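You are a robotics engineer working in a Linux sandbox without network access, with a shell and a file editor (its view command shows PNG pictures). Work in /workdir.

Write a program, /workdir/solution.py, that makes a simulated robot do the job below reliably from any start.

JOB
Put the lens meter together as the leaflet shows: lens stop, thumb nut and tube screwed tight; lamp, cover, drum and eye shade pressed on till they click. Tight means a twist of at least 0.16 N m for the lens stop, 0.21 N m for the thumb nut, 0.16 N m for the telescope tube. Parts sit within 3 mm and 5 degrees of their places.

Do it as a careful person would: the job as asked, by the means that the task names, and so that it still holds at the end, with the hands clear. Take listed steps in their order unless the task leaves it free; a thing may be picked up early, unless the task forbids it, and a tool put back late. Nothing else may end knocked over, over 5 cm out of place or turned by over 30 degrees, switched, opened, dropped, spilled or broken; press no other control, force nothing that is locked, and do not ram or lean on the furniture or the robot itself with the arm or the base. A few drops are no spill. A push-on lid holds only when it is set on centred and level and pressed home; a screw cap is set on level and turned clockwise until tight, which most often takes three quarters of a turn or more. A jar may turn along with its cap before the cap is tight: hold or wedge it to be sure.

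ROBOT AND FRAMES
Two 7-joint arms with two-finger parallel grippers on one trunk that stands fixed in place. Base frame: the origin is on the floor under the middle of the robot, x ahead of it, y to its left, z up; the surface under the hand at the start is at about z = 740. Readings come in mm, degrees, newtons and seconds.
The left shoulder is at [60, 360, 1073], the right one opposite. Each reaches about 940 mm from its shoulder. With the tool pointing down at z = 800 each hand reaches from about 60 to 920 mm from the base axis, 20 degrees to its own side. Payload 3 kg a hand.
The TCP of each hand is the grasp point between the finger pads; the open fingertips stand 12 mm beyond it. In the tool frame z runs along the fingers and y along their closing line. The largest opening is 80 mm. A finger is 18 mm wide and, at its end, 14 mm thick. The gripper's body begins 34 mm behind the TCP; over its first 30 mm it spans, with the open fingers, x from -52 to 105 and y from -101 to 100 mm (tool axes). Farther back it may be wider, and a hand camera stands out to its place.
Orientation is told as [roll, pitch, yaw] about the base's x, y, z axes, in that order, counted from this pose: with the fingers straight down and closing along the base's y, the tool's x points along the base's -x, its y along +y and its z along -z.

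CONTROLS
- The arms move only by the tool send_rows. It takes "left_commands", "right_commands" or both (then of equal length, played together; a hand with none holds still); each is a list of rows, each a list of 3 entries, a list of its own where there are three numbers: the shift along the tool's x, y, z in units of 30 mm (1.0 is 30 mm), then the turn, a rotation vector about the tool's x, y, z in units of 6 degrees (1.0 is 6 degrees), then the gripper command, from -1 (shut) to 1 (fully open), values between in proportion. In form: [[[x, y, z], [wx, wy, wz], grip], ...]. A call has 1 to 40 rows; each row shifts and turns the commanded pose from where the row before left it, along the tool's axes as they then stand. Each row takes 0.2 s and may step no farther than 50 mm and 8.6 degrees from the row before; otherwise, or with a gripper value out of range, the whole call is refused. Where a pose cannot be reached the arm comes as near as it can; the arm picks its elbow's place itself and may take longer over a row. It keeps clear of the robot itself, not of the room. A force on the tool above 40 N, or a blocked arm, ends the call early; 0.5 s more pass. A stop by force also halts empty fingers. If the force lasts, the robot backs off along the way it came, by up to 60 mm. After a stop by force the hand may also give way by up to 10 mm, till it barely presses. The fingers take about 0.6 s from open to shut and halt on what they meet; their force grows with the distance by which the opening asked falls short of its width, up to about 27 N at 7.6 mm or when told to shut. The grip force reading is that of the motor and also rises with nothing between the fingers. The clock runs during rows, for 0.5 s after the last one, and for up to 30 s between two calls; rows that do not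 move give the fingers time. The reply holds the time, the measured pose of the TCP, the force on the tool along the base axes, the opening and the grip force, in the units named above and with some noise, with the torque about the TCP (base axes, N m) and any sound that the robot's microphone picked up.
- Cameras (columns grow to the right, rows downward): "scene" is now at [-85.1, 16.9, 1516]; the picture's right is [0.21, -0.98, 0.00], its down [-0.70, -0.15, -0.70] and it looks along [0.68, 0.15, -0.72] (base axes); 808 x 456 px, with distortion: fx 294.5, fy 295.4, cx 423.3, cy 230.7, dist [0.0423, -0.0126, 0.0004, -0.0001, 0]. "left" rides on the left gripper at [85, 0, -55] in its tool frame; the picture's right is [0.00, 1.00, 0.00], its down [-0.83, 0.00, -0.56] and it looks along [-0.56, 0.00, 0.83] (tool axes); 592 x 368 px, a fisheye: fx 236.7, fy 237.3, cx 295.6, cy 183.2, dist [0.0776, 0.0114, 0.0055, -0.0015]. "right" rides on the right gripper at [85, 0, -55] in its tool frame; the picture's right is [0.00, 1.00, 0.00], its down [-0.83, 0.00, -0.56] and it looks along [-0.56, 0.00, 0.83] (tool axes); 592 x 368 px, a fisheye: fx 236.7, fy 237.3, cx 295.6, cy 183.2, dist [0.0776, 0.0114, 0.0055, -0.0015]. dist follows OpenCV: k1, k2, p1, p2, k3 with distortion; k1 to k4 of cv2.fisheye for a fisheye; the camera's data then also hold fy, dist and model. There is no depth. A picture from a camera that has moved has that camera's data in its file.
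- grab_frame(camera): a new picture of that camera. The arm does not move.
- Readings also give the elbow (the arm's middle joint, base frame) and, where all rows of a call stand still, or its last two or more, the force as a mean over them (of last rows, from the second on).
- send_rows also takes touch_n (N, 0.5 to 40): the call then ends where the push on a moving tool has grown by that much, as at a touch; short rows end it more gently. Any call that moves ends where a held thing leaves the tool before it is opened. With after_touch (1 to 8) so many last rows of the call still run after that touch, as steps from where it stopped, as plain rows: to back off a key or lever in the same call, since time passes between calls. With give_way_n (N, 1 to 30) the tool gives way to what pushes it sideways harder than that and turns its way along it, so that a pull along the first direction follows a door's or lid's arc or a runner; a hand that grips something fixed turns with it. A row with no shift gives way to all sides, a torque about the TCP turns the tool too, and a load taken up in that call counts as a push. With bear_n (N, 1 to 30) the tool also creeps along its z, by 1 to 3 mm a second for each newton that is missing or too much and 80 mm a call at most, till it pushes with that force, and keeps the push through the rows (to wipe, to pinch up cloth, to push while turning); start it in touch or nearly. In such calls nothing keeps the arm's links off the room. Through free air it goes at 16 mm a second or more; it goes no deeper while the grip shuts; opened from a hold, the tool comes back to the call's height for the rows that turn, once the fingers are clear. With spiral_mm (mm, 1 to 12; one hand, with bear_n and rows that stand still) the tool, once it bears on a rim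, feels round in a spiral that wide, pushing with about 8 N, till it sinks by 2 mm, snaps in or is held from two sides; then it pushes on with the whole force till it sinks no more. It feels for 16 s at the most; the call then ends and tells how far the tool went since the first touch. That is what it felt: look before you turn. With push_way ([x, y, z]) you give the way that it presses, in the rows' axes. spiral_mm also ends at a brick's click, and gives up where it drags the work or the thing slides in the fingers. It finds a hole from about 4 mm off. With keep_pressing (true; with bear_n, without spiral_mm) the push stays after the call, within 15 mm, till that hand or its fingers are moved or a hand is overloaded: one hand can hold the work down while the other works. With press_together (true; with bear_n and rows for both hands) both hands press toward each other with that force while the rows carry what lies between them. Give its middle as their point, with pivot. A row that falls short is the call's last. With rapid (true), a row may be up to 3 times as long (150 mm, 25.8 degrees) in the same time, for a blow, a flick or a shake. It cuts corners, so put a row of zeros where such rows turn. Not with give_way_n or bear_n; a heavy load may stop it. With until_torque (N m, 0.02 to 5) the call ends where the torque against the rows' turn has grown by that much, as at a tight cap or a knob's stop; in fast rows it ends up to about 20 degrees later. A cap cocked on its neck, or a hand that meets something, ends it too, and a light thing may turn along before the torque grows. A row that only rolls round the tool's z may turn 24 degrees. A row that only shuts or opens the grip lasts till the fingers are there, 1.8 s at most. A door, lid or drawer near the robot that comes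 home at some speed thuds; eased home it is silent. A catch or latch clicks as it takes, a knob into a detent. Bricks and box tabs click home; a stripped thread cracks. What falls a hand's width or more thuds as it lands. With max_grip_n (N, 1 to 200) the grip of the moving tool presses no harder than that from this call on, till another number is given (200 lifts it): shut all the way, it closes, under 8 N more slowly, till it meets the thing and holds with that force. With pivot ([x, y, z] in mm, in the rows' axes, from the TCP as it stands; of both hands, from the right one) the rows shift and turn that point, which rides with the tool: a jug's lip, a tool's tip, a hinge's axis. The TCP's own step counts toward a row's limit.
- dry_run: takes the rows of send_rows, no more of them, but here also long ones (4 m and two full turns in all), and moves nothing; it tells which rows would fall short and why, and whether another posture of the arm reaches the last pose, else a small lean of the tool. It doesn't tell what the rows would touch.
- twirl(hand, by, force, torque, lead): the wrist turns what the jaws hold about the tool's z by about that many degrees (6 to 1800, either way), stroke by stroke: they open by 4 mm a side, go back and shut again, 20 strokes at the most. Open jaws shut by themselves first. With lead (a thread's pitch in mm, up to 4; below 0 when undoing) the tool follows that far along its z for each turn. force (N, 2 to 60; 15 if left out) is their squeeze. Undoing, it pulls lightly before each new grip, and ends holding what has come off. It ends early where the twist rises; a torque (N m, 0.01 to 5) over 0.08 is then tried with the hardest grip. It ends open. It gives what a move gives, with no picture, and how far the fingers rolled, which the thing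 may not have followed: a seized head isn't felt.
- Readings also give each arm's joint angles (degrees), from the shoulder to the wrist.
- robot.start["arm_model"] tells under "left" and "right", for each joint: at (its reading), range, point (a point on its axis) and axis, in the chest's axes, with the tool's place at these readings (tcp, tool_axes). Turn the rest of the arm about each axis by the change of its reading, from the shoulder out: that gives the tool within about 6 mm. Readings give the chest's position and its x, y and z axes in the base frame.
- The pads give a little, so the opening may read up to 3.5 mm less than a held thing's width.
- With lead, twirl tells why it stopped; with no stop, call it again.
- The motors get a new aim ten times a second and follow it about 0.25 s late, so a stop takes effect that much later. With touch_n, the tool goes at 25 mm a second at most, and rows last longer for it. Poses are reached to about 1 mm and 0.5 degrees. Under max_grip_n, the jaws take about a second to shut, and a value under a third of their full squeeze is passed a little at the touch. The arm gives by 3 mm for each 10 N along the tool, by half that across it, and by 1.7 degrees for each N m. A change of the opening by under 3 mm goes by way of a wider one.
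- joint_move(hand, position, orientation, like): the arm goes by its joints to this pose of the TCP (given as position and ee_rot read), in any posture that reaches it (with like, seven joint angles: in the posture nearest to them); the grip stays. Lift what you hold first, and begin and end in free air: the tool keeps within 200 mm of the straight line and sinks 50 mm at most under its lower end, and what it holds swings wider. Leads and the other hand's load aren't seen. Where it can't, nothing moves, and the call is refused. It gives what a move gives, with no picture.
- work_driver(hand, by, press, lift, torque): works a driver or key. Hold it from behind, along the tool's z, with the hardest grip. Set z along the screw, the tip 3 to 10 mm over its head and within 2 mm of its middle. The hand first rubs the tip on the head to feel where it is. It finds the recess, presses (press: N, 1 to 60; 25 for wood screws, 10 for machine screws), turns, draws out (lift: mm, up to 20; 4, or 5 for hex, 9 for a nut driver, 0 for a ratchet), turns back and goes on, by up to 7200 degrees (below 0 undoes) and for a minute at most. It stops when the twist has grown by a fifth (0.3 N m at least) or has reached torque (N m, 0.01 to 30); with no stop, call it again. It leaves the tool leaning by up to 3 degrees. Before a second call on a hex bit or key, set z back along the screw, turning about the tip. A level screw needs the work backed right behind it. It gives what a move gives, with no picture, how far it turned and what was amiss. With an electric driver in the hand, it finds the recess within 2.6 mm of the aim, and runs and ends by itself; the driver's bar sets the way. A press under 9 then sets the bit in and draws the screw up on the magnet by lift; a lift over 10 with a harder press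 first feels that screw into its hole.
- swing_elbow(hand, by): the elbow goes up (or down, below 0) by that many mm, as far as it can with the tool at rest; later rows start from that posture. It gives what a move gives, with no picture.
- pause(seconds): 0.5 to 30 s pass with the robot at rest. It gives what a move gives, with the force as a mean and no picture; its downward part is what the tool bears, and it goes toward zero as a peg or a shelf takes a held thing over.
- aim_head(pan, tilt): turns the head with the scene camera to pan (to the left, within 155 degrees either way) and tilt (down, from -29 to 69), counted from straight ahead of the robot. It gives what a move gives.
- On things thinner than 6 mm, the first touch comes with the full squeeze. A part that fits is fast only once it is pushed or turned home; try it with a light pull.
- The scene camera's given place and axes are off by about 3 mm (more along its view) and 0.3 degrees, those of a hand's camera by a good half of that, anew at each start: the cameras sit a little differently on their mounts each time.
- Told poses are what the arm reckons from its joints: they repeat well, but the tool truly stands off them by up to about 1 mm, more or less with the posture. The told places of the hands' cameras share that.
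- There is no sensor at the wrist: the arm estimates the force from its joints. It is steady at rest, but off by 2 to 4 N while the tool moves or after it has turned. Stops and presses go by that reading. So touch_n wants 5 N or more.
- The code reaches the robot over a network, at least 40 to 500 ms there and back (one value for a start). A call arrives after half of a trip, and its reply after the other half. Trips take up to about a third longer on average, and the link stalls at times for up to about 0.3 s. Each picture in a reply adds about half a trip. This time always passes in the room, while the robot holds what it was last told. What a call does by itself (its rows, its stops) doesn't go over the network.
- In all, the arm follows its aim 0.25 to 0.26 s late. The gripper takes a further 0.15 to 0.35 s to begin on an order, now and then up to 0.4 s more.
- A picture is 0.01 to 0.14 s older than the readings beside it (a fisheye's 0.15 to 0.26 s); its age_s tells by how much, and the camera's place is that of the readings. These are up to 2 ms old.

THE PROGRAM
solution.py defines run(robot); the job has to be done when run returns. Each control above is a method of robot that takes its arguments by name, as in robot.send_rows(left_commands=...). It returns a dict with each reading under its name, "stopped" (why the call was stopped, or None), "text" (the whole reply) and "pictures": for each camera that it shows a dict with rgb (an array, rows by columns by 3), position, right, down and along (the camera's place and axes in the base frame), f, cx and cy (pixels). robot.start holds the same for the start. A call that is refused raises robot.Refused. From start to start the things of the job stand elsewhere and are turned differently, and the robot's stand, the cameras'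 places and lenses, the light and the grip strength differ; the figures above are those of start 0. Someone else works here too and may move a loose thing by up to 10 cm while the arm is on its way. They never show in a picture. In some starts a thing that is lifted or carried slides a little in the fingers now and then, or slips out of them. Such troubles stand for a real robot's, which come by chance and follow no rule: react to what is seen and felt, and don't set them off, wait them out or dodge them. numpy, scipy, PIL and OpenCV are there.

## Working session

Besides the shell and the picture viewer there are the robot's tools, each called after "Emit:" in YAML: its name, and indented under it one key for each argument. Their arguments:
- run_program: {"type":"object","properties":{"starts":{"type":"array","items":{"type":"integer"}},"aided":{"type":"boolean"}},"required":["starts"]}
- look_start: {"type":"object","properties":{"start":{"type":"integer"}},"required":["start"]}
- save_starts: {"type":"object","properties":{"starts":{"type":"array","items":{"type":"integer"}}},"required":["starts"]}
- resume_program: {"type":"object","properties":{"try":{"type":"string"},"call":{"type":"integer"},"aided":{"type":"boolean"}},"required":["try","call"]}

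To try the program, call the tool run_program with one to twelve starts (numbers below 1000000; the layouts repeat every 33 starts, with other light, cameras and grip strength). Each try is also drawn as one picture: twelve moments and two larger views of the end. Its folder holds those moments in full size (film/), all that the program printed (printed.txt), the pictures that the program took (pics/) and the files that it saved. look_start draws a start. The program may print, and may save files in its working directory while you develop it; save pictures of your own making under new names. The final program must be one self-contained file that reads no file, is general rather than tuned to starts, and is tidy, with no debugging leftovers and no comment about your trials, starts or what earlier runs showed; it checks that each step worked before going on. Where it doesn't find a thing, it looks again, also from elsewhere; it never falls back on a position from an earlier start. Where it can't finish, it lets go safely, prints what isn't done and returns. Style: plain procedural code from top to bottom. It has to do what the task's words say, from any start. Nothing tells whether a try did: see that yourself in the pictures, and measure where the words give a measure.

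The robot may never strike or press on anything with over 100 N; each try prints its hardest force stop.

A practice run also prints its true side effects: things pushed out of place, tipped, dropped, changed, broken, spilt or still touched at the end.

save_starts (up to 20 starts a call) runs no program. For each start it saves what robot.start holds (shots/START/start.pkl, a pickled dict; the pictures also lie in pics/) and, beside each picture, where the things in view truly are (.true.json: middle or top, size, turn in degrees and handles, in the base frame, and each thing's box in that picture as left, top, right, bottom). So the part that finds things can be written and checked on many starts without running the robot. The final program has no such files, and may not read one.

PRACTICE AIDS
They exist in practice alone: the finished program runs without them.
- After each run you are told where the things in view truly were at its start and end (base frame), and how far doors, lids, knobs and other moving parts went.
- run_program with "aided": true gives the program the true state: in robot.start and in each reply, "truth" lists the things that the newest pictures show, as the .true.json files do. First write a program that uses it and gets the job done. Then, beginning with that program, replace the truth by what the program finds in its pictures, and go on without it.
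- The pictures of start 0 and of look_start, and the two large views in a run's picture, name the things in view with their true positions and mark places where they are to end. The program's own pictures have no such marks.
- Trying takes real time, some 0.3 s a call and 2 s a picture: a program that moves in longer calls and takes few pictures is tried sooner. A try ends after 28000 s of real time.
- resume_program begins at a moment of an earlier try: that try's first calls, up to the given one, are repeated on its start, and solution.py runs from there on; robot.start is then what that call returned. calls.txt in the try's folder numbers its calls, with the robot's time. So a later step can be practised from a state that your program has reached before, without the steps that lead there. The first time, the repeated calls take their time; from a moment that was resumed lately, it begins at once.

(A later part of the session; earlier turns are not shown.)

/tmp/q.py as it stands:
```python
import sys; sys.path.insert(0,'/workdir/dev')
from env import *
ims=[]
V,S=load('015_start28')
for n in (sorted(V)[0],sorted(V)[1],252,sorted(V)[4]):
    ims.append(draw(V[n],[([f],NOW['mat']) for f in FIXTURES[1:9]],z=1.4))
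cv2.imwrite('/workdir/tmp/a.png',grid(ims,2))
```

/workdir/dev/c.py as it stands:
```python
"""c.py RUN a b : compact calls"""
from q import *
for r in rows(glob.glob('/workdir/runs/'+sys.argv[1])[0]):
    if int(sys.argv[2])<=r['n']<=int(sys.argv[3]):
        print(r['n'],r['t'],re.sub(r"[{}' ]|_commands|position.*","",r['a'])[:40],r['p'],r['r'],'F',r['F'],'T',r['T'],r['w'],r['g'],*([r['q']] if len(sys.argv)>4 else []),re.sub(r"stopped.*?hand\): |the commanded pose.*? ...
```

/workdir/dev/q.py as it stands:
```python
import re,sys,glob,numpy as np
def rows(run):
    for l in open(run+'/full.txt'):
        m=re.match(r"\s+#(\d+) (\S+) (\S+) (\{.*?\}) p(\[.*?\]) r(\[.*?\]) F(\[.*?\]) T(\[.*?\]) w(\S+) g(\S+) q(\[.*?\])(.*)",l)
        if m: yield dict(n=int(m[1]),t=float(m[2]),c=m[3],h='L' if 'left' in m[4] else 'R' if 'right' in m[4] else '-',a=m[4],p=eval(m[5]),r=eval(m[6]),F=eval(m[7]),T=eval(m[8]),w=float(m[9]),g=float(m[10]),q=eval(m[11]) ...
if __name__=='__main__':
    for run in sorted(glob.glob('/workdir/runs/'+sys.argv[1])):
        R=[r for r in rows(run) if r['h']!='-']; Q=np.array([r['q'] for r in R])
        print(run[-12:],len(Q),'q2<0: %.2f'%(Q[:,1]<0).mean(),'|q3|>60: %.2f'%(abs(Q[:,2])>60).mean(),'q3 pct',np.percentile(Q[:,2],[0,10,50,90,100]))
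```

```bash
cd /workdir && cat src/a_model.py src/e_move.py
```

```text
"""Put the hand lens meter together as its leaflet shows.

Lengths are in mm and angles in degrees; a pose is a 4 x 4 matrix.
"""
import contextlib
import itertools

import cv2
import numpy as np
from scipy.spatial import ConvexHull
from scipy.spatial.transform import Rotation

# ---------------------------------------------------------------- shapes

# A solid is (form, x, y, a, b, bottom, top, paint). A "box" is a by b wide and
# a "cone" has radius a below and b above; a "slot" or "bore" is a hollow of such a
# form in the solids just before it.
SHAPES = {
    "mat": [("box", 0, 0, 300, 680, -0.5, 0, "mat")],
    "leaflet": [("box", 1, 0, 2, 421, 0, 297, "cream")],
    "finger pads": [("box", 0.4, side * 44.1, 17.5, 8.2, -5.6, 10, "black") for side in (-1, 1)],
    "base": [
        ("box", 0, 0, 152, 186, 1, 40, "cream"),
        ("box", -43, -69, 47, 23, 40, 43, "black"),
        ("box", 0, 71, 66, 38, 40, 124, "cream"),
        ("cone", 0, 71, 4, 4, 124, 166, None),
        ("cone", -24, 71, 3, 3, 124, 136, None),
        ("cone", 24, 71, 3, 3, 124, 136, None),
        ("cone", 0, -7, 11, 11, 40, 65, None),
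        ("cone", -42, 30, 5.5, 5.5, 40, 88, None),
        ("cone", 42, 30, 5.5, 5.5, 40, 88, None),
        ("cone", -42, 30, 3, 3, 88, 102, None),
        ("cone", 42, 30, 3, 3, 88, 102, None),
        ("box", 58, 5, 15.6, 15.6, 40, 72, "cream"),
        ("box", 58, 5, 10, 10, 72, 96, None),
        ("cone", -54, -11, 4, 4, 40, 51, None),
        ("box", 58, -42, 25.6, 63.6, 40, 45, "cream"),
        ("slot", 58, -42, 19.2, 57.2, 40, 45, None),
        ("bore", -54, -69, 7.5, 7.5, 10, 43, None),
        ("bore", -32, -69, 7.5, 7.5, 10, 43, None),
        ("bore", 0, -7, 6.4, 6.4, 45, 65, "black"),
    ],
    "lamp": [("cone", 0, 0, 8, 8, 13, 24, "green"), ("cone", 0, 0, 6, 6, 0, 13, "brass")],
    "battery": [("cone", 0, 0, 7, 7, 0, 31, "green"), ("cone", 0, 0, 7, 7, 31, 48, "brass")],
    "wheel": [("cone", 0, 0, 28, 28, 0, 12, "white"), ("bore", 0, 0, 11.6, 11.6, 0, 12, None)],
    "cover": [("box", 0, 0, 53.2, 29.2, 0, 22.8, "blue"), ("slot", 0, 0, 48, 24, 0, 20, None)],
    "drum": [("cone", 0, 0, 16.5, 16.5, 0, 20, "orange"), ("bore", 0, 0, 4.4, 4.4, 0, 12, None)],
    "stop": [
        ("cone", 0, 0, 16.6, 16.6, 0, 29, "black"),
        ("cone", 0, 0, 16.6, 7, 29, 45, "black"),
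    ],
    "table": [
        ("box", 0, 0, 112, 14, 0, 18, "teal"),
        ("bore", -42, 0, 3.5, 3.5, 0, 18, None),
        ("bore", 42, 0, 3.5, 3.5, 0, 18, None),
    ],
    "pad": [("box", 0, 0, 18, 56, 0, 14, None), ("box", 0, 0, 15, 53, 14, 14.6, "purple")],
    "arm": [
        ("box", 0, 0, 20, 20, 0, 20, "yellow"),
        ("box", 0, -43, 16, 66, 0, 12, "yellow"),
        ("slot", 0, 0, 10.8, 10.8, 0, 20, None),
        ("bore", 0, -28, 2.4, 2.4, 0, 12, None),
        ("bore", 0, -47, 2.4, 2.4, 0, 12, None),
        ("bore", 0, -66, 2.4, 2.4, 0, 12, None),
    ],
    "pin": [("cone", 0, 0, 5, 5, 11.5, 25.6, "red"), ("cone", 0, 0, 2, 2, 0, 11.5, None)],
    "bridge": [
        ("box", 0, 0, 72, 42, 0, 26, "cream"),
        ("box", 0, -41.5, 32, 41, 0, 10, "cream"),
        ("cone", 0, -78, 20, 20, 0, 10, "cream"),
        ("bore", 0, -78, 13.4, 13.4, 0, 10, None),
        ("bore", 0, 0, 4.7, 4.7, 0, 26, None),
        ("bore", -24, 0, 3.4, 3.4, 0, 26, None),
        ("bore", 24, 0, 3.4, 3.4, 0, 26, None),
    ],
    "tube": [
        ("cone", 0, 0, 16, 16, 9, 45, "steel"),
        ("cone", 0, 0, 12.5, 12.5, 0, 9, "brass"),
        ("bore", 0, 0, 11, 11, 0, 45, "black"),
    ],
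    "nut": [
        ("cone", 0, 0, 15, 15, 5, 15, "brass"),
        ("cone", 0, 0, 8, 8, 0, 5, "brass"),
        ("bore", 0, 0, 4.3, 4.3, 0, 15, None),
    ],
    "eyepiece": [
        ("cone", 0, 0, 14.8, 14.8, 13.5, 26, "blue"),
        ("cone", 0, 0, 10, 10, 0, 13.5, "steel"),
        ("cone", 0, 0, 12, 12, 26, 32, "black"),
        ("bore", 0, 0, 8.3, 8.3, 31.9, 32, None),
    ],
    "shade": [
        ("cone", 0, 0, 15.8, 15.8, 0, 7, "black"),
        ("cone", 0, 0, 15.8, 19, 7, 15, "black"),
        ("bore", 0, 0, 12.5, 17, 7, 15, "black"),
        ("bore", 0, 0, 12.5, 12.5, 0, 7, "black"),
    ],
}

# The room that a leaning leaflet takes up on its stand, as a flight of steps behind its foot.
STAND = [("box", 45 + 0.52 * top, 0, 100, 422, 0, top, None) for top in range(10, 271, 10)]

# The bench and its fittings, counted from the mat: the top, the rack, the neighbours'
# work, the scrap tray, the wall, and the fronts, temples and tips of two pairs of glasses.
WALL = 374
FIXTURES = [
    ("box", 200, 0, 760, 2400, -30, 0, None),
    ("box", -111, 205, 44, 198, 0, 19, None),
    ("box", 30, -750, 200, 200, 0, 45, None),
    ("box", 200, -750, 160, 200, 0, 230, None),
    ("box", -70, 640, 150, 190, 0, 150, None),
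    ("box", -55, 590, 145, 395, 0, 35, None),
    ("box", WALL + 100, 0, 200, 2400, 0, 900, None),
    *[("box", x, -560, 144, 22, 0, 44, None) for x in (-57, 120)],
    *[("box", x + side * 70, -497, 8, 110, 0, 10, None) for x in (-57, 120) for side in (-1, 1)],
    *[("box", x + side * 65, -427, 9, 32, 0, 24, None) for x in (-57, 120) for side in (-1, 1)],
]

# About where the meter's leaflet and the neighbours' one stand, counted from the mat.
LEAFLETS = [(165, -171), (84, 612)]

# The hand behind its fingers, in the tool frame: body, plug, camera and wrist.
HAND = [
    ("box", 0, 0, 41, 204, -46, -34, None),
    ("box", 0, 0, 52, 206, -70, -46, None),
    ("box", 0, 0, 64, 206, -126, -70, None),
    ("box", -39, 0, 28, 44, -84, -43, None),
    ("box", 93, 0, 46, 48, -100, -46, None),
    ("box", 50, 0, 40, 44, -105, -68, None),
    ("box", -45, 0, 88, 52, -155, -112, None),
    ("box", 0, 0, 90, 90, -250, -105, None),
]

ROUND = {"lamp", "battery", "wheel", "drum", "stop", "pin", "tube", "nut", "eyepiece", "shade"}
LOPSIDED = {"arm", "bridge"}

# What is known so far: the robot, its last readings and where things are.
NOW = {}

# ---------------------------------------------------------------- poses

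TABLE_Z = 740.0
DECK = 40.0
DOWN = np.diag([-1.0, 1.0, -1.0, 1.0])


def shift(x=0.0, y=0.0, z=0.0):
    pose = np.eye(4)
    pose[:3, 3] = x, y, z
    return pose


def turn(x=0.0, y=0.0, z=0.0):
    pose = np.eye(4)
    pose[:3, :3] = cv2.Rodrigues(np.radians([x, y, z]))[0]
    return pose


def inverse(pose):
    return np.linalg.inv(pose)


def carry(pose, points):
    return np.asarray(points, float) @ pose[:3, :3].T + pose[:3, 3]


def unit(vectors):
    return vectors / (np.linalg.norm(vectors, axis=-1, keepdims=True) + 1e-12)


def turn_of(pose):
    return Rotation.from_matrix(pose[:3, :3]).as_rotvec(degrees=True)


def apart(a, b):
    """Distance and angle between two poses."""
    return np.linalg.norm(a[:3, 3] - b[:3, 3]), np.linalg.norm(turn_of(inverse(a) @ b))


def hollow(solid):
    return solid[0] in ("bore", "slot")


def square(solid):
    return solid[0] in ("box", "slot")


# ---------------------------------------------------------------- moving

HANDS = ("left", "right")


class Setback(Exception):
    """A step went otherwise than planned."""


def ask(control, **arguments):
    try:
        return getattr(NOW["robot"], control)(**arguments)
    except NOW["robot"].Refused as refusal:
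        raise Setback(f"the robot refused {control} ({refusal})") from refusal


def call(control, **arguments):
    """Work a control, and note the readings and sounds that come back."""
    reply = NOW["reading"] = ask(control, **arguments)
    NOW["heard"] += " " + str(reply.get("heard", ""))
    note_reply(control, arguments, reply)  #dbg
    return reply


def reading(hand, what):
    return np.array(NOW["reading"][f"{hand}_{what}"], float)


def tool(hand):
    pose = shift(*reading(hand, "position"))
    pose[:3, :3] = Rotation.from_euler("xyz", reading(hand, "ee_rot"), degrees=True).as_matrix()
    return pose @ DOWN


def look(hand):
    picture = ask("grab_frame", camera=hand)["pictures"][hand]
    return make_view(hand, picture, tool(hand), float(reading(hand, "gripper_width")))


def way(start, end, shares, spin=0.0):
    """Poses at shares of the straight way between two; of the turn, spin goes about the vertical."""
    rest = turn_of(inverse(start) @ turn(z=-spin) @ end)
    poses = np.array([turn(z=spin * share) @ start @ turn(*rest * share) for share in shares])
    poses[:, :3, 3] = start[:3, 3] + np.outer(shares, (end - start)[:3, 3])
    return poses


def eased(start, end, spin=0.0):
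    """A way, cut into rows, that starts and ends gently."""
    distance = apart(start, end)[0]
    angle = np.hypot(spin, apart(start, turn(z=-spin) @ end)[1])
    count = int(np.ceil(max(distance / 30, angle / 5, 0.55 * np.sqrt(distance), 1)))
    return list(way(start, end, (1 - np.cos(np.pi * np.arange(1, count + 1) / count)) / 2, spin))


def eased_legs(legs):
    return [pose for leg in legs for pose in eased(*leg)]


def rows_through(hand, poses):
    steps = [inverse(one) @ two for one, two in zip([NOW["aim"][hand], *poses], poses)]
    grip = float(np.clip(NOW["opening"][hand] / 40 - 1, -1, 1))
    return [[(step[:3, 3] / 30).tolist(), (turn_of(step) / 6).tolist(), grip] for step in steps]


def play(hand, poses, **options):
    """Send the tool through the poses, one a row; give why it stopped early, if it did."""
    for first in range(0, len(poses), 40):
        some = poses[first:first + 40]
        reply = call("send_rows", **{f"{hand}_commands": rows_through(hand, some)}, **options)
        stopped = reply["stopped"] or ("out of reach" if any("out of reach" in name for name in reply) else None)
        NOW["aim"][hand] = tool(hand) if stopped else some[-1]
        if NOW["load"] and abs(reading(hand, "gripper_width") - NOW["load"]["width"]) > 4:
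            raise Setback(f"the {NOW['load']['kind']} slipped")
        if stopped:
            return stopped
    return None


def follow(hand, legs):
    """Move along legs through free air, at the end slowly and by feel where the hand's body nears a fitting.

    In free air the measured pose also tells where the commanded one lies.
    """
    start, end, _ = legs[-1]
    path = way(start, end, np.linspace(0, 1, 60))
    tight = path[sunk(height_maps(fittings())[3], path, skin(HAND, 7)) > -MARGINS[3]]
    halt = tight[0] if len(tight) else end
    stopped = play(hand, eased_legs([*legs[:-1], (start, halt, 0)]) + [halt])
    if len(tight) and not stopped:
        note("  by feel", round(apart(halt, end)[0]))  #dbg
        stopped = play(hand, eased(halt, end) + [end], touch_n=12)
    distance, angle = apart(tool(hand), end)
    note_miss(tool(hand), end)  #dbg
    NOW["aim"][hand] = way(NOW["aim"][hand], tool(hand), [0.2 if distance < 2 and angle < 1 else 1])[0]
    if stopped:
        play(hand, [shift(*np.clip(reading(hand, "wrist_force") / 2, -15, 15)) @ NOW["aim"][hand]])
    if stopped or distance > 8 or angle > 4:
        NOW["failed"][hand].append(end)
        raise Setback(f"the {hand} hand did not get where it was sent")


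def push(hand, depth, force, step=2.0):
    """Go straight down (or up, below 0) by up to depth, till the push has grown by the force; tell whether it did."""
    start, count = NOW["aim"][hand], int(abs(depth) / step) + 1
    stopped = play(hand, [shift(z=-depth * (i + 1) / count) @ start for i in range(count)], touch_n=force)
    if stopped and "line" in stopped:
        NOW["aim"][hand] = shift(z=tool(hand)[2, 3] - start[2, 3]) @ start
    return bool(stopped)


def glide(hand, pose):
    follow(hand, [(NOW["aim"][hand], pose, 0)])


def rise(hand, height):
    """Go straight up into free air, and take the pose reached there for the commanded one."""
    play(hand, eased(NOW["aim"][hand], shift(z=height) @ NOW["aim"][hand]))
    if apart(NOW["aim"][hand], tool(hand))[0] > 1.5:
        NOW["aim"][hand] = tool(hand)


def set_fingers(hand, opening, **options):
    NOW["opening"][hand] = opening
    for _ in range(3):
        if not play(hand, [NOW["aim"][hand]] * 2, **options):
            break


def legs_through(hand, stops):
    """Legs of start, end and spin that lead by the stops, over all that stands there; none if the wall is too near."""
    heights, load = relief()[-1], NOW["load"]
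    heights[heights > TABLE_Z + 500] = TABLE_Z
    points = np.vstack([skin(HAND, 12), fingers(80), fingers(20)])
    if load:
        points = np.vstack([points, carry(load["held"], corners(load["kind"]))])
    legs, at = [], NOW["aim"][hand]
    for start, end in zip([at, *stops], stops):
        spin = wound(hand, end) - wound(hand, start)
        path = way(start, end, np.linspace(0, 1, 50), spin)
        behind = [carry(inverse(NOW["mat"]) @ pose, points)[:, 0].max() for pose in path]
        if max(behind) > max(WALL - 13, behind[0], behind[-1]) + 2:
            return []
        level = (path[:, 2, 3] + sunk(heights, path, points)).max() + 18
        up, over = [shift(z=max(0, level - pose[2, 3])) @ pose for pose in (start, end)]
        legs, at = legs + [(at, up, 0), (up, over, spin)], over
    return legs + [(at, stops[-1], 0)]


def falls_short(hand, legs):
    poses = []
    for start, end, spin in legs:
        poses += list(way(start, end, np.linspace(0, 1, int(abs(spin) / 30) + 3)[1:], spin))
    reply = ask("dry_run", **{f"{hand}_commands": rows_through(hand, poses)})
    [note("  dry", v[:200]) for k, v in reply.items() if "short" in k]  #dbg
    return bool(reply.get(f"{hand} hand would fall short"))


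def easy_pose(hand, heading, yaw, reach, height):
    """The tool pointing down, so far out from the shoulder."""
    return shift(*shoulder(hand)[:2], height) @ turn(z=heading) @ shift(reach) @ turn(z=yaw - heading) @ DOWN


def drawn_in(hand, pose, reach, height):
    """An easy pose on the same side as this one, with about the same yaw."""
    heading = side_of(hand) * np.clip(side_of(hand) * bearing(hand, pose), -55, 75)
    middle_yaw = heading - 45 * side_of(hand)
    return easy_pose(hand, heading, np.clip(wound(hand, pose), middle_yaw - 145, middle_yaw + 145), reach, height)


def move_joints(hand, pose, like):
    turned = Rotation.from_matrix((pose @ DOWN)[:3, :3]).as_euler("xyz", degrees=True)
    call("joint_move", hand=hand, position=pose[:3, 3].tolist(), orientation=turned.tolist(), like=like.tolist())
    NOW["aim"][hand] = tool(hand)


def relax(hand):
    """Make the measured pose the commanded one, so that the hand presses on nothing."""
    with contextlib.suppress(Setback):
        move_joints(hand, tool(hand), reading(hand, "joint angles"))


def unwind(hand):
    """Bring the arm, high over the bench, back to its plain posture."""
    pose = drawn_in(hand, NOW["aim"][hand], 540, 1070)
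    for _ in range(3):
        if play(hand, eased_legs(legs_through(hand, [pose]))) != "out of reach":
            break
        call("swing_elbow", hand=hand, by=-25)
    if tool(hand)[2, 3] > 1020:
        move_joints(hand, pose, postures(hand, pose[None])[0][0])


def travel(hand, goal, opening=None):
    """Go up as far as needed, across and down to the goal; by way of easy poses where the straight way won't do.

    The fingers take the new opening once they are clear of everything.
    """
    for attempt in range(2):
        if attempt or abs(reading(hand, "joint angles")[2]) > 80:
            unwind(hand)
        for stops in [], [drawn_in(hand, pose, 620, max(pose[2, 3], 860)) for pose in (NOW["aim"][hand], goal)]:
            legs = legs_through(hand, [*stops, goal])
            if legs and not falls_short(hand, legs):
                if opening and opening != NOW["opening"][hand]:
                    play(hand, eased(*legs.pop(0)))
                    NOW["opening"][hand] = opening
                follow(hand, legs)
                return
    NOW["failed"][hand].append(goal)
    raise Setback(f"the {hand} hand finds no way")


def parking(hand):
    return easy_pose(hand, 50 * side_of(hand), 5 * side_of(hand), 620, 1040)


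def park(hand):
    if apart(NOW["aim"][hand], parking(hand))[0] > 20:
        travel(hand, parking(hand))


def take_turn(hand):
    """Get the other hand out of this one's way."""
    park(HANDS[hand == "left"])
    NOW["hand"] = hand
```

```bash
cd /workdir && grep -n "checkpoint" runs/029_start147/full.txt | tail -3; awk '/checkpoint eyepiece|== eyepiece/{f=1} f' runs/029_start147/log.txt | tail -50; ls runs/029_start147 | head -30; tail -40 runs/029_start147/log.txt
```

```text
651:checkpoint tube 515
734:checkpoint eyepiece 586
760:checkpoint shade 605
calls.txt
ck_138.pkl
ck_157.pkl
ck_178.pkl
ck_19.pkl
ck_274.pkl
ck_295.pkl
ck_314.pkl
ck_336.pkl
ck_357.pkl
ck_37.pkl
ck_376.pkl
ck_395.pkl
ck_416.pkl
ck_515.pkl
ck_56.pkl
ck_586.pkl
ck_605.pkl
ck_76.pkl
ck_90.pkl
film
film.png
full.txt
log.txt
pics
printed.txt
solution.py
views.bin
views.pkl
    #431 touch; line 
  down [ 0.13 -0.09  0.58] [ 0.1  0.1 -0.5]  
  strokes right 85 lean 0.0 cost 2.1
  base 0.79 [ 0.12 -0.25  0.13] [-0.04 -0.02 -0.06]
  tighten 0.38 6 0.45 0.6
  seated 0.68 0.68 [ 0.7  0.7 -0.5]
tube #515 t=999.3 right pitch -0->-0 yaw 30->19 w32 cost 0.0  
  above 0.66 [0.07 0.78]
  near 0.59 [-0.15 -0.09]
  width 32.3 off [ 0.34 -0.44 -0.4 ] [-0. -0.  0.]
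  in hand 0.76 [0.19 0.06 0.22] 0.0 32.3
  base 0.81 [ 0.03  0.13 -0.27] [ 0.06 -0.02 -0.07]
    #530 touch; line 
  down [-1.1  -0.19 -0.53] [-1.1 -0.1 -5.3]  
  strokes right 85 lean 0.0 cost 2.0
  base 0.79 [-0.22  0.13  0.24] [-0.07  0.01 -0.03]
  tighten 0.46 6 0.47 0.0
  seated 0.72 0.72 [-0.7 -0.7  1. ]
eyepiece #586 t=1124.6 right pitch 0->-0 yaw -10->19 w29.6 cost 0.0  
  above 0.72 [0.79 0.46]
  near 0.69 [-0.02  0.15]
  width 28.7 off [-1.02 -0.46  0.51] [-0.1 -0.1  0.2]
  in hand 0.7 [-0.16 -0.03 -0.21] 0.0 28.7
  base 0.78 [ 0.41 -0.21 -0.46] [ 0.01 -0.01  0.07]
    #601 touch; line 
  down [0.13 0.87 0.42] [-1.2 -0.3  0.4]  
  seated 0.75 0.75 [ 0.7  0.7 -1. ]
shade #605 t=1155.4 right pitch 0->-0 yaw -10->19 w38 cost 0.2  
  above 0.77 [1.77 0.08]
  near 0.52 [ 0.3  -0.08]
  width 34.2 off [-0.13 -0.41 -0.11] [-0.1  0.   0.1]
  in hand 0.57 [ 0.27 -0.05  0.37] -0.0 33.7
  base 0.8 [-0.56 -0.08  0.14] [ 0.04 -0.08 -0.01]
    #620 touch; line 
  down [-0.34 -0.14  4.61] [-0.9  0.2  1.4]  
    #621 it sank and bears again, or is held from two sides; the commanded pose is now the measured one {'the right tool went since the first touch': [2.6, 0.3, -3.3], 'heard': 'snap'}
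  spiral [2.46 0.16 1.01]
  seated 0.35 0.35 [-0.7 -0.7 -3. ]
RESULT [] 0
END real 1764 cpu 85 clock 1220.4 calls 636 pics 110
```

```bash
cd /workdir && sed -n 1,75p src/f_plan.py; grep -h -A9 "^shade #" runs/02[3469]_*/log.txt | grep -E "^shade|down|seated|tamp" | paste - - - - | cut -c1-220 | head -60
```

```text
# ---------------------------------------------------------------- the leaflet's steps

# The part, its seat in the base's frame, and the height at which it first meets the meter.
STEPS = [
    ("lamp", (0, -7, 52), 65),
    ("battery", (-54, -69, 9), 43),
    ("battery", (-32, -69, 9), 43),
    ("wheel", (0, -7, 40), 77),
    ("cover", (-43, -69, 40), 59),
    ("drum", (-54, -11, 40), 51),
    ("stop", (0, -7, 53), 77),
    ("table", (0, 30, 88), 102),
    ("pad", (58, -42, 40), 45),
    ("arm", (58, 5, 72), 97),
    ("pin", (58, -23, 72), 84),
    ("pin", (58, -42, 72), 84),
    ("pin", (58, -61, 72), 84),
    ("bridge", (0, 71, 124.5), 167),
    ("nut", (0, 71, 150.5), 167),
    ("tube", (0, -7, 125), 134),
    ("eyepiece", (0, -7, 157), 170),
    ("shade", (0, -7, 183), 189),
]
PRESSED = {"lamp", "cover", "drum", "shade"}

# For each thread: the twist in N m that makes it tight, its length in turns, and the
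# grips in N that run it down and that finish it.
THREADS = {"stop": (0.16, 3, 10, 15), "nut": (0.21, 6.3, 17, 32), "tube": (0.16, 3, 10, 15)}

# How far a felt twist may be off, and the least twist that slipping fingers give for each N of grip.
TWIST_NOISE = 0.15
TWIST_PER_NEWTON = 0.0075

# How far over its seat a part is let go: a thread is yet to be turned, and the others sink
# by themselves. The shade is pressed on only afterwards, since the eyepiece under it is loose.
LET_GO = {"battery": 2, "wheel": 8, "stop": 6, "nut": 8, "tube": 6, "shade": 2.5}

# How far the fingers stand apart to press on a part that has no top in its middle.
STRADDLE = {"wheel": 38, "arm": 13, "bridge": 20, "nut": 14, "tube": 20, "shade": 26}

# Where a part is held: x, y, least and greatest height, the closing line and the width there.
GRIPS = {
    "lamp": [(0, 0, 15, 24, "y", 16)],
    "battery": [(0, 0, 36, 48, "y", 14)],
    "wheel": [(0, 0, 3, 12, "y", 56)],
    "cover": [(x, 0, 7, 23, "y", 29) for x in (0, -18, 18)] + [(0, 0, 7, 23, "x", 53)],
    "drum": [(0, 0, 7, 20, "y", 33)],
    "stop": [(0, 0, 16, 29, "y", 33)],
    "table": [(x, 0, 3, 18, "y", 14) for x in (0, -25, 25, -45, 45, -48, 48)]
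    + [(x, 0, 0, 18, "z", 18) for x in (0, -45, 45)],
    "pad": [(0, y, 6.6, 14, "x", 18) for y in (0, -10, 10)] + [(0, y, 2, 14, "x", 18) for y in (0, -21, 21)]
    + [(0, 0, low, 14, "y", 56) for low in (2, 6.6)],
    "arm": [(0, 0, 2.5, 20, "x", 20), (0, -30, 2.5, 12, "x", 16), (0, -64, 2.5, 12, "x", 16),
            (0, 0, 13.2, 20, "y", 20), (0, -30, 0, 12, "z", 12), (0, -64, 0, 12, "z", 12)],
    "pin": [(0, 0, 13.5, 25.6, "y", 10)],
    "bridge": [(0, 0, 12, 26, "y", 42), (0, -5, 10, 26, "x", 72), (0, -38, 2, 10, "x", 32),
               (0, -78, 2, 10, "x", 40)],
    "tube": [(0, 0, 24, 45, "y", 32)],
    "nut": [(0, 0, 3, 15, "y", 29.5)],
    "eyepiece": [(0, 0, 15.5, 26, "y", 29.6)],
    "shade": [(0, 0, 2.5, 15, "y", 38)],
}

# Further holds, by which a part is only turned over or moved to more room.
SPARE_GRIPS = {
    "lamp": [(0, 0, 0, 24, "z", 24)],
    "battery": [(0, 0, 0, 12, "y", 14), (0, 0, 0, 48, "z", 48)],
    "wheel": [(-20, 0, 0, 12, "z", 12)],
    "cover": [(x, y, 0, 22.8, "z", 22.8) for x, y in ((0, -9), (0, 9), (-21, 0), (21, 0))],
    "drum": [(-5, 0, 0, 20, "z", 20)],
    "stop": [(0, 0, 0, 13, "y", 33), (-4, 0, 0, 45, "z", 45)],
    "pad": [(0, y, 0, 14.6, "z", 14.6) for y in (0, -21, 21)],
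    "pin": [(0, 0, 0, 25.6, "z", 25.6)],
    "bridge": [(x, -10, 0, 26, "z", 26) for x in (-26, 26)],
    "tube": [(0, 0, 9, 22, "y", 32), (-8, 0, 0, 45, "z", 45)],
shade #654 t=1098.4 right pitch 16->16 yaw 10->34 w38 cost 1.7  	  down [-0.38 -0.31  0.28] [ 1.1  0.7 -0.7]  	  seated 0.79 0.79 0.92 [0.7 0.  1. ]	  tamp [0.55 0.3  0.35]
shade #611 t=1175.6 right pitch 0->-0 yaw 80->26 w38 cost 0.4  	  down [-0.31 -0.3  -0.15] [-0.5  0.2  0.2]  	  seated 0.79 0.79 0.92 [0.7 0.  0. ]	  tamp [ 0.03 -0.04  0.6 ]
shade #721 t=1394.2 right pitch 0->-0 yaw -0->27 w38 cost 0.2  	  down [ 0.13  0.44 -0.13] [-0.4  0.   0.4]  	  seated 0.73 0.73 0.92 [0.7 0.7 1. ]	  tamp [ 0.26 -0.14  0.72]
shade #732 t=1224.4 right pitch 0->-0 yaw -0->-3 w38 cost 0.7  	  down [-0.3   0.1   0.85] [ 0.4 -0.6  2. ]  	  seated 0.75 0.75 0.92 [0.7 0.  1.5]	  tamp [0.28 0.21 0.33]
shade #738 t=1290.7 right pitch 0->-0 yaw 10->38 w38 cost 0.2  	  down [0.46 0.56 1.02] [-0.7 -0.6  1.3]  	  seated 0.75 0.75 0.92 [ 0.7  0.7 -0.5]	  tamp [0.29 0.04 0.3 ]
shade #710 t=1218.8 right pitch -0->-0 yaw 0->29 w38 cost 0.3  	  down [-0.59  0.08  0.31] [-1.7 -0.3 -0.3]  	  seated 0.77 0.77 0.92 [ 0.7  0.7 -0.5]	  tamp [0.27 0.48 0.67]
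shade #772 t=1409.8 right pitch 8->8 yaw -0->30 w38 cost 0.8  	  down [-0.48  0.29 -0.56] [ 0.7 -0.7  0.6]  	  seated 0.78 0.78 0.92 [0.  0.7 1. ]	  tamp [-0.35 -0.68  0.7 ]
shade #683 t=1190.7 right pitch -0->-0 yaw 30->39 w38 cost 0.4  	  down [-0.24  0.03  0.48] [-0.1  0.  -0.3]  	  seated 0.78 0.78 0.92 [ 0.7  0.7 -0.5]	  tamp [-0.19  0.13  0.38]
shade #626 t=1036.6 right pitch -0->-0 yaw 30->38 w38 cost 0.2  	  down [ 0.76  0.07 -0.38] [ 0.   0.6 -0.2]  	  seated 0.75 0.75 0.92 [0.7 0.7 2. ]	  tamp [-0.03  0.31 -0.13]
shade #607 t=1152.8 right pitch 0->-0 yaw -10->27 w38 cost 0.2  	  down [ 0.13 -0.09 -0.35] [ 0.8 -0.9 -0.6]  	  seated 0.73 0.73 0.92 [0.7 0.7 0.5]	  tamp [-0.24  0.11  0.5 ]
shade #622 t=997.8 right pitch 0->-0 yaw 0->25 w38 cost 0.2  	  down [ 0.31 -0.71 -0.69] [-0.7  1.2 -0.6]  	  seated 0.74 0.74 0.92 [0.7 0.  1.5]	  tamp [0.37 0.16 0.75]
shade #742 t=1470.7 right pitch 0->-0 yaw 0->30 w38 cost 0.2  	  down [ 0.65 -0.07  1.  ] [-0.5 -1.3  2. ]  	  seated 0.76 0.76 0.92 [0.7 0.  1. ]	  tamp [0.36 0.01 0.95]
shade #670 t=1128.0 left pitch 0->-0 yaw -50->-25 w38 cost 0.2  	  down [-0.06 -0.45 -0.54] [-0.9 -0.5  1.6]  	  seated 0.76 0.76 0.92 [ 0.7 -0.7  0.5]	  tamp [-0.45 -0.3   0.8 ]
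shade #582 t=1063.4 right pitch 0->-0 yaw 10->26 w38 cost 0.2  	  down [0.18 0.15 1.55] [-0.3  0.8  4.3]  	  seated 0.74 0.74 0.92 [0.7 0.7 1.5]	  tamp [ 0.45 -0.08  0.77]
shade #770 t=1314.8 right pitch 0->-0 yaw -10->18 w38 cost 0.2  	  down [ 0.52 -0.28 -0.08] [ 0.  -0.2  0. ]  	  seated 0.74 0.74 0.91 [0.7 0.  1. ]	  tamp [-0.41  0.27  0.56]
shade #678 t=1259.4 right pitch 0->-0 yaw 30->51 w38 cost 0.2  	  down [-0.27  0.28  0.08] [0.2 0.3 0.2]  	  seated 0.77 0.77 0.92 [0.7 0.7 0.5]	  tamp [-0.19 -0.03  0.26]
shade #563 t=1055.1 right pitch 8->8 yaw 80->34 w38 cost 1.2  	  down [ 0.   -0.09 -0.42] [-0.7 -0.4  0.7]  	  seated 0.79 0.79 0.92 [ 0.7  0.7 -0.5]	  tamp [ 0.22  0.49 -0.07]
shade #610 t=1035.4 right pitch 0->-0 yaw -10->21 w38 cost 0.3  	  down [0.55 0.31 0.19] [0.  0.1 0.3]  	  seated 0.73 0.73 0.92 [0.7 0.  1.5]	  tamp [ 0.03 -0.37  0.38]
shade #614 t=1125.0 right pitch 0->-0 yaw 10->37 w38 cost 0.8  	  down [-0.37  0.65  0.12] [-1.  -1.9  0.3]  	  seated 0.79 0.79 0.92 [0.7 0.7 0. ]	  tamp [-0.09  0.19  1.02]
shade #619 t=955.3 right pitch 16->16 yaw 90->30 w38 cost 2.1  	  down [-0.23 -0.42 -0.26] [-1.4  0.   1.5]  	  seated 0.78 0.78 0.92 [0.7 0.  0. ]	  tamp [0.12 0.18 0.37]
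shade #683 t=1219.5 right pitch 0->-0 yaw -10->19 w38 cost 0.2  	  down [ 0.31 -0.   -0.41] [-1.1  1.  -0.1]  	  seated 0.71 0.71 0.92 [0.7 0.7 0.5]	  tamp [0.02 0.01 0.51]
shade #679 t=1477.2 right pitch 0->-0 yaw 10->30 w38 cost 0.2  	  down [-0.   -0.03 -0.31] [ 1.3 -1.9  0. ]  	  seated 0.76 0.76 0.92 [0.7 0.  1. ]	  tamp [ 0.17 -0.18  0.51]
shade #730 t=1362.6 right pitch 0->-0 yaw 30->27 w38 cost 0.2  	  down [-0.07 -0.1   1.59] [-1.1 -0.8  4.1]  	  seated 0.77 0.77 0.92 [0.7 0.7 0. ]	  tamp [0.84 0.1  0.63]
shade #625 t=1027.3 right pitch 0->-0 yaw 10->39 w38 cost 0.2  	  down [0.28 0.85 0.02] [-0.3  1.2 -1.1]  	  seated 0.76 0.76 0.92 [0.7 0.7 0. ]	  tamp [0.2  0.16 0.19]
shade #721 t=1299.9 right pitch 0->-0 yaw 30->51 w38 cost 0.2  	  down [-0.54  0.28  0.3 ] [-0.3  1.4 -0.5]  	  seated 0.75 0.75 [-0.7  0.7  2. ]	  tamp [-0.19  0.13  0.27]
shade #571 t=940.7 right pitch 0->-0 yaw -10->21 w38 cost 0.3  	  down [0.02 0.29 0.05] [0.7 1.3 0.2]  	  seated 0.74 0.74 [0.7 0.7 1.5]	  tamp [0.26 0.26 0.74]
shade #675 t=1304.1 right pitch -0->-0 yaw 90->30 w38 cost 0.6  	  down [0.22 0.31 0.32] [ 1.7 -0.7  0.1]  	  seated 0.77 0.77 [0.7 0.7 0.5]	  tamp [0.   0.2  0.59]
shade #619 t=1323.0 right pitch -0->-0 yaw -10->20 w38 cost 0.2  	  down [ 0.61 -0.62 -0.22] [ 0.9  1.9 -0.6]  	  seated 0.73 0.73 [0.7 0.  2. ]	  tamp [-0.05 -0.48  0.93]
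shade #634 t=1250.5 right pitch 0->-0 yaw -40->-5 w38 cost 1.2  	  down [0.77 0.08 1.54] [-1.   0.5  2.7]  	  seated 0.75 0.75 [0.7 0.  1.5]	  tamp [ 0.54 -0.03  0.23]
shade #735 t=1333.6 right pitch 0->-0 yaw 10->30 w38 cost 0.2  	  down [ 0.49  0.44 -0.32] [-0.6  0.1 -0.5]  	  seated 0.79 0.79 [0.7 0.7 1. ]	  tamp [-0.3   0.23  0.49]
shade #576 t=917.5 right pitch 0->-0 yaw -10->20 w38 cost 0.4  	  down [ 0.   -0.37  1.09] [-1.1  1.5  0.3]  	  seated 0.76 0.76 [0.7 0.7 0. ]	  tamp [0.35 0.09 0.3 ]
shade #596 t=1124.7 left pitch 0->-0 yaw -70->-28 w38 cost 0.2  	  down [ 0.05 -0.52 -0.49] [-0.5 -0.3 -0.1]  	  seated 0.73 0.73 [ 0.7 -0.7  1.5]	  tamp [0.3  0.59 0.7 ]
shade #723 t=1402.9 right pitch 0->-0 yaw 30->29 w38 cost 0.2  	  down [0.11 0.15 0.04] [-0.2 -0.4  0.4]  	  seated 0.76 0.76 [0.7 0.7 1. ]	  tamp [-0.43 -0.28  0.6 ]
shade #616 t=1195.5 right pitch 0->-0 yaw 10->39 w38 cost 0.2  	  down [0.73 0.35 0.78] [-1.7  0.4  2.3]  	  seated 0.78 0.78 [0.7 0.7 1. ]	  tamp [-0.23 -0.04  0.49]
shade #648 t=1153.2 right pitch 16->16 yaw 10->33 w38 cost 1.7  	  down [ 0.73 -0.37  1.09] [-1.7 -1.2 -1.2]  	  seated 0.8 0.8 [0.7 0.  0. ]	  tamp [0.63 0.39 0.09]
shade #831 t=1543.5 right pitch 0->-0 yaw 0->-1 w38 cost 0.6  	  down [ 0.35  0.18 -0.39] [0.1 0.  0.4]  	  seated 0.75 0.75 [0.7 0.  0.5]	  tamp [ 0.23 -0.38  0.91]
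shade #672 t=1268.4 right pitch 0->-0 yaw 30->51 w38 cost 0.2  	  down [-0.33 -0.22 -0.1 ] [ 0.1 -0.3  0.2]  	  seated 0.78 0.78 [-0.7  0.7  0. ]	  tamp [ 0.08 -0.01  0.14]
shade #682 t=1194.3 right pitch 0->-0 yaw -10->21 w38 cost 0.6  	  down [-0.27  0.45 -0.21] [-0.5  2.   0.6]  	  seated 0.74 0.74 [0.7 0.7 0.5]	  tamp [0.35 0.11 0.56]
shade #605 t=1155.4 right pitch 0->-0 yaw -10->19 w38 cost 0.2  	  down [-0.34 -0.14  4.61] [-0.9  0.2  1.4]  	shade #620 t=977.7 right pitch 0->-0 yaw 0->32 w38 cost 0.2  	  down [-0.71 -0.16 -0.37] [-1.6 -0.9  0.9]  
  seated 0.77 0.77 [0.7 0.7 0.5]	  tamp [-0.27 -0.11  0.02]	shade #619 t=1121.1 right pitch 0->-0 yaw -10->20 w38 cost 0.2  	  down [ 0.25 -0.17  0.35] [0.7 1.3 0.1]  
  seated 0.71 0.71 [0.7 0.7 1. ]	  tamp [ 0.08  0.36 -0.19]	shade #769 t=1465.6 right pitch 0->-0 yaw -40->3 w38 cost 1.2  	  down [ 0.56  0.3  -0.25] [-0.3 -0.5  1.4]  
  seated 0.76 0.76 [0.7 0.  1.5]	  tamp [-0.26 -0.03  0.55]	shade #676 t=1175.7 left pitch 0->-0 yaw -60->-34 w38 cost 0.2  	  down [ 0.23 -0.05  0.07] [ 2.3  0.7 -1.4]  
  seated 0.75 0.75 [0.7 0.  1. ]	  tamp [0.23 0.17 0.64]	shade #616 t=1300.7 right pitch 0->-0 yaw 10->29 w38 cost 0.2  	  down [0.41 0.36 0.42] [-0.3 -0.2 -0.2]  
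  seated 0.74 0.74 [0.7 0.  1. ]	  tamp [ 0.48 -0.03  0.62]	shade #598 t=983.6 right pitch 0->-0 yaw 20->32 w38 cost 0.2  	  down [-0.27 -0.35 -0.36] [-1.8 -0.4 -0.2]  
  seated 0.76 0.76 [0.7 0.7 0.5]	  tamp [ 0.23 -0.06  0.04]	shade #672 t=1277.2 right pitch 0->-0 yaw 30->28 w38 cost 0.2  	  down [0.3  0.26 0.93] [-2.5  0.5 -0.2]  
  seated 0.75 0.75 [0.7 0.7 0.5]	  tamp [-0.34  0.72  0.64]	shade #576 t=1113.4 right pitch 0->-0 yaw 10->40 w38 cost 0.2  	  down [0.11 0.43 1.18] [-1.1 -0.5  3.8]  
  seated 0.76 0.76 [0.7 0.7 1.5]	  tamp [0.44 0.34 0.1 ]		
```

```bash
cd /workdir && python dev/c.py 029_start147 618 626; python dev/c.py 029_start154 510 525; cat dev/v.py | head -40
```

```text
619 1178.6 right:3 [633.0, -113.6, 946.3] [0.2, -0.2, 18.6] F [-0.2, -0.9, 0.2] T [0.13, -0.23, -0.23] 33.7 32.4   
620 1180.4 right:4,touch_n:7 [632.4, -113.4, 944.8] [0.2, -0.1, 18.6] F [-0.9, 0.2, 1.4] T [0.05, -0.12, 0.13] 33.7 32.4  ~~; ~ 
621 1184.2 right:5,bear_n:8,spiral_mm:3,push_way:[0 [635.0, -113.2, 941.1] [0.1, -1.0, 19.0] F [1.7, 1.4, -0.5] T [-0.02, -0.32, 0.02] 33.7 32.5  ~it sank and bears again, or is held from two sides; ~ {'the right tool went since the fi
622 1185.1 hand:right, [635.2, -113.1, 941.2] [0.1, -1.0, 19.0] F [0.0, 0.6, 0.0] T [-0.02, -0.22, 0.03] 33.7 32.4   
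623 1186.1 hand:right, [635.2, -113.1, 941.2] [0.0, -1.0, 19.0] F [0.2, 0.6, -0.3] T [-0.01, -0.23, 0.03] 33.7 32.0   
624 1187.7 right:2 [635.2, -113.1, 941.2] [0.0, -0.9, 19.0] F [-0.9, 0.2, -0.5] T [0.04, -0.12, 0.01] 41.7 0.0   
625 1189.3 right:4 [635.0, -113.0, 981.6] [0.1, -1.0, 19.0] F [0.8, -0.6, -1.7] T [0.15, 0.02, -0.04] 41.7 0.0   
510 945.9 right:5,rapid:True [456.1, -363.4, 905.1] [0.3, 0.1, 75.2] F [-0.7, 0.3, 0.0] T [0.14, 0.02, -0.06] 37.1 0.1   
511 947.4 right:2,max_grip_n:32 [455.8, -363.3, 905.1] [0.3, 0.2, 75.3] F [-2.0, 0.3, -0.1] T [0.22, 0.11, -0.1] 29.5 27.8   
512 950.5 right:8,rapid:True [455.8, -364.0, 904.9] [-0.1, 0.0, -74.7] F [-3.4, -3.9, 1.6] T [-0.12, -0.2, 0.03] 29.4 28.1   
513 953.2 right:2,max_grip_n:200 [455.8, -363.9, 905.8] [0.0, 0.0, -74.8] F [1.3, -1.3, -4.2] T [-0.04, 0.08, 0.07] 37.4 0.1   
514 955.8 right:9,rapid:True [456.0, -363.3, 905.0] [0.3, 0.2, 75.3] F [-0.2, 0.2, -0.1] T [0.36, 0.02, -0.14] 37.4 0.0   
515 957.4 right:2,max_grip_n:32 [454.9, -362.9, 905.3] [0.4, 0.2, 75.2] F [-4.3, 0.8, 1.3] T [0.09, -0.26, 0.11] 29.5 28.3   
516 959.8 right:8,rapid:True [455.4, -364.3, 904.9] [0.0, -0.3, -74.7] F [-0.4, -3.4, -2.1] T [-0.34, 0.14, 0.06] 29.5 27.7   
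517 961.4 right:2,max_grip_n:200 [455.9, -363.4, 905.0] [0.0, -0.3, -74.7] F [2.1, -0.4, -2.3] T [-0.23, 0.14, 0.16] 37.5 0.2   
518 963.9 right:9,rapid:True [456.0, -362.9, 905.5] [0.1, 0.2, 75.3] F [-1.2, 0.0, -0.1] T [0.3, -0.24, -0.05] 37.5 0.1   
519 965.4 right:2,max_grip_n:32 [454.0, -362.5, 905.2] [0.2, 0.3, 75.3] F [-7.0, 0.7, 2.1] T [0.17, -0.44, 0.07] 29.3 28.1   
520 967.2 right:8,rapid:True [455.9, -361.5, 905.1] [0.0, 0.1, -7.2] F [0.1, 0.1, -1.4] T [0.13, -0.06, 0.16] 29.5 26.9  ~the force on the tool passed its limit at 40 N (the readings are from after the stop); ~
521 968.8 right:2,max_grip_n:200 [455.9, -361.5, 905.1] [0.0, 0.1, -7.3] F [-0.1, -0.4, -1.7] T [0.02, -0.13, -0.01] 37.5 0.1   
522 970.8 right:6,rapid:True [455.4, -362.9, 905.9] [-0.1, 0.1, 75.1] F [-1.8, 0.2, 0.1] T [0.0, -0.17, -0.15] 37.5 0.0   
523 972.4 right:2,max_grip_n:32 [453.7, -362.6, 905.5] [0.0, 0.2, 75.1] F [-5.7, 1.6, 1.2] T [0.35, 0.14, 0.12] 29.1 28.2   
524 974.8 right:8,rapid:True [454.4, -364.1, 904.6] [-0.1, -0.2, -74.9] F [-2.3, -3.4, -3.5] T [-0.1, -0.09, 0.45] 29.4 28.2   
525 977.0 right:2,max_grip_n:200 [454.3, -364.1, 904.6] [0.0, -0.2, -74.9] F [2.2, -0.6, -3.9] T [-0.14, 0.18, 0.08] 37.4 0.1   
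"""v.py RUN pattern [size cols] -> tmp/a.png of recorded overlays;  pattern '#12,13' = raw views"""
import sys,glob,pickle,re,cv2,numpy as np
from env import grid,lab,load
V,S=load(sys.argv[1])
size=int(sys.argv[3]) if len(sys.argv)>3 else 240; cols=int(sys.argv[4]) if len(sys.argv)>4 else 6
ims=[]
if sys.argv[2][0]=='#':
    for n in map(int,sys.argv[2][1:].split(',')):
        n=min(V,key=lambda k:abs(k-n)); ims.append(lab(cv2.resize(np.uint8(V[n]['rgb'])[::-1,::-1,::-1],None,fx=size/592,fy=size/592,interpolation=cv2.INTER_CUBIC),n))
for n,tag,uv,last,items in S:
    if not re.search(sys.argv[2],f'{n} {tag}'): continue
    rgb=np.uint8(V[n]['rgb'])
    c,r=((last.min(0)+last.max(0))/2,np.ptp(last,axis=0).max()/2+25) if len(last) else (np.array([296,184]),184)
    z=size/2/r; M=np.array([[-z,0,size/2+z*c[0]],[0,-z,size/2+z*c[1]]])
    im=cv2.warpAffine(rgb[...,::-1],M,(size,size),flags=cv2.INTER_CUBIC)
    for u in uv@M[:,:2].T+M[:,2]: cv2.circle(im,tuple((u*16).astype(int)),7,(255,0,255),-1,cv2.LINE_AA,4)
    ims.append(lab(im,f'{n} {tag}'))
cv2.imwrite('/workdir/tmp/a.png',grid(ims,min(cols,len(ims))))
```

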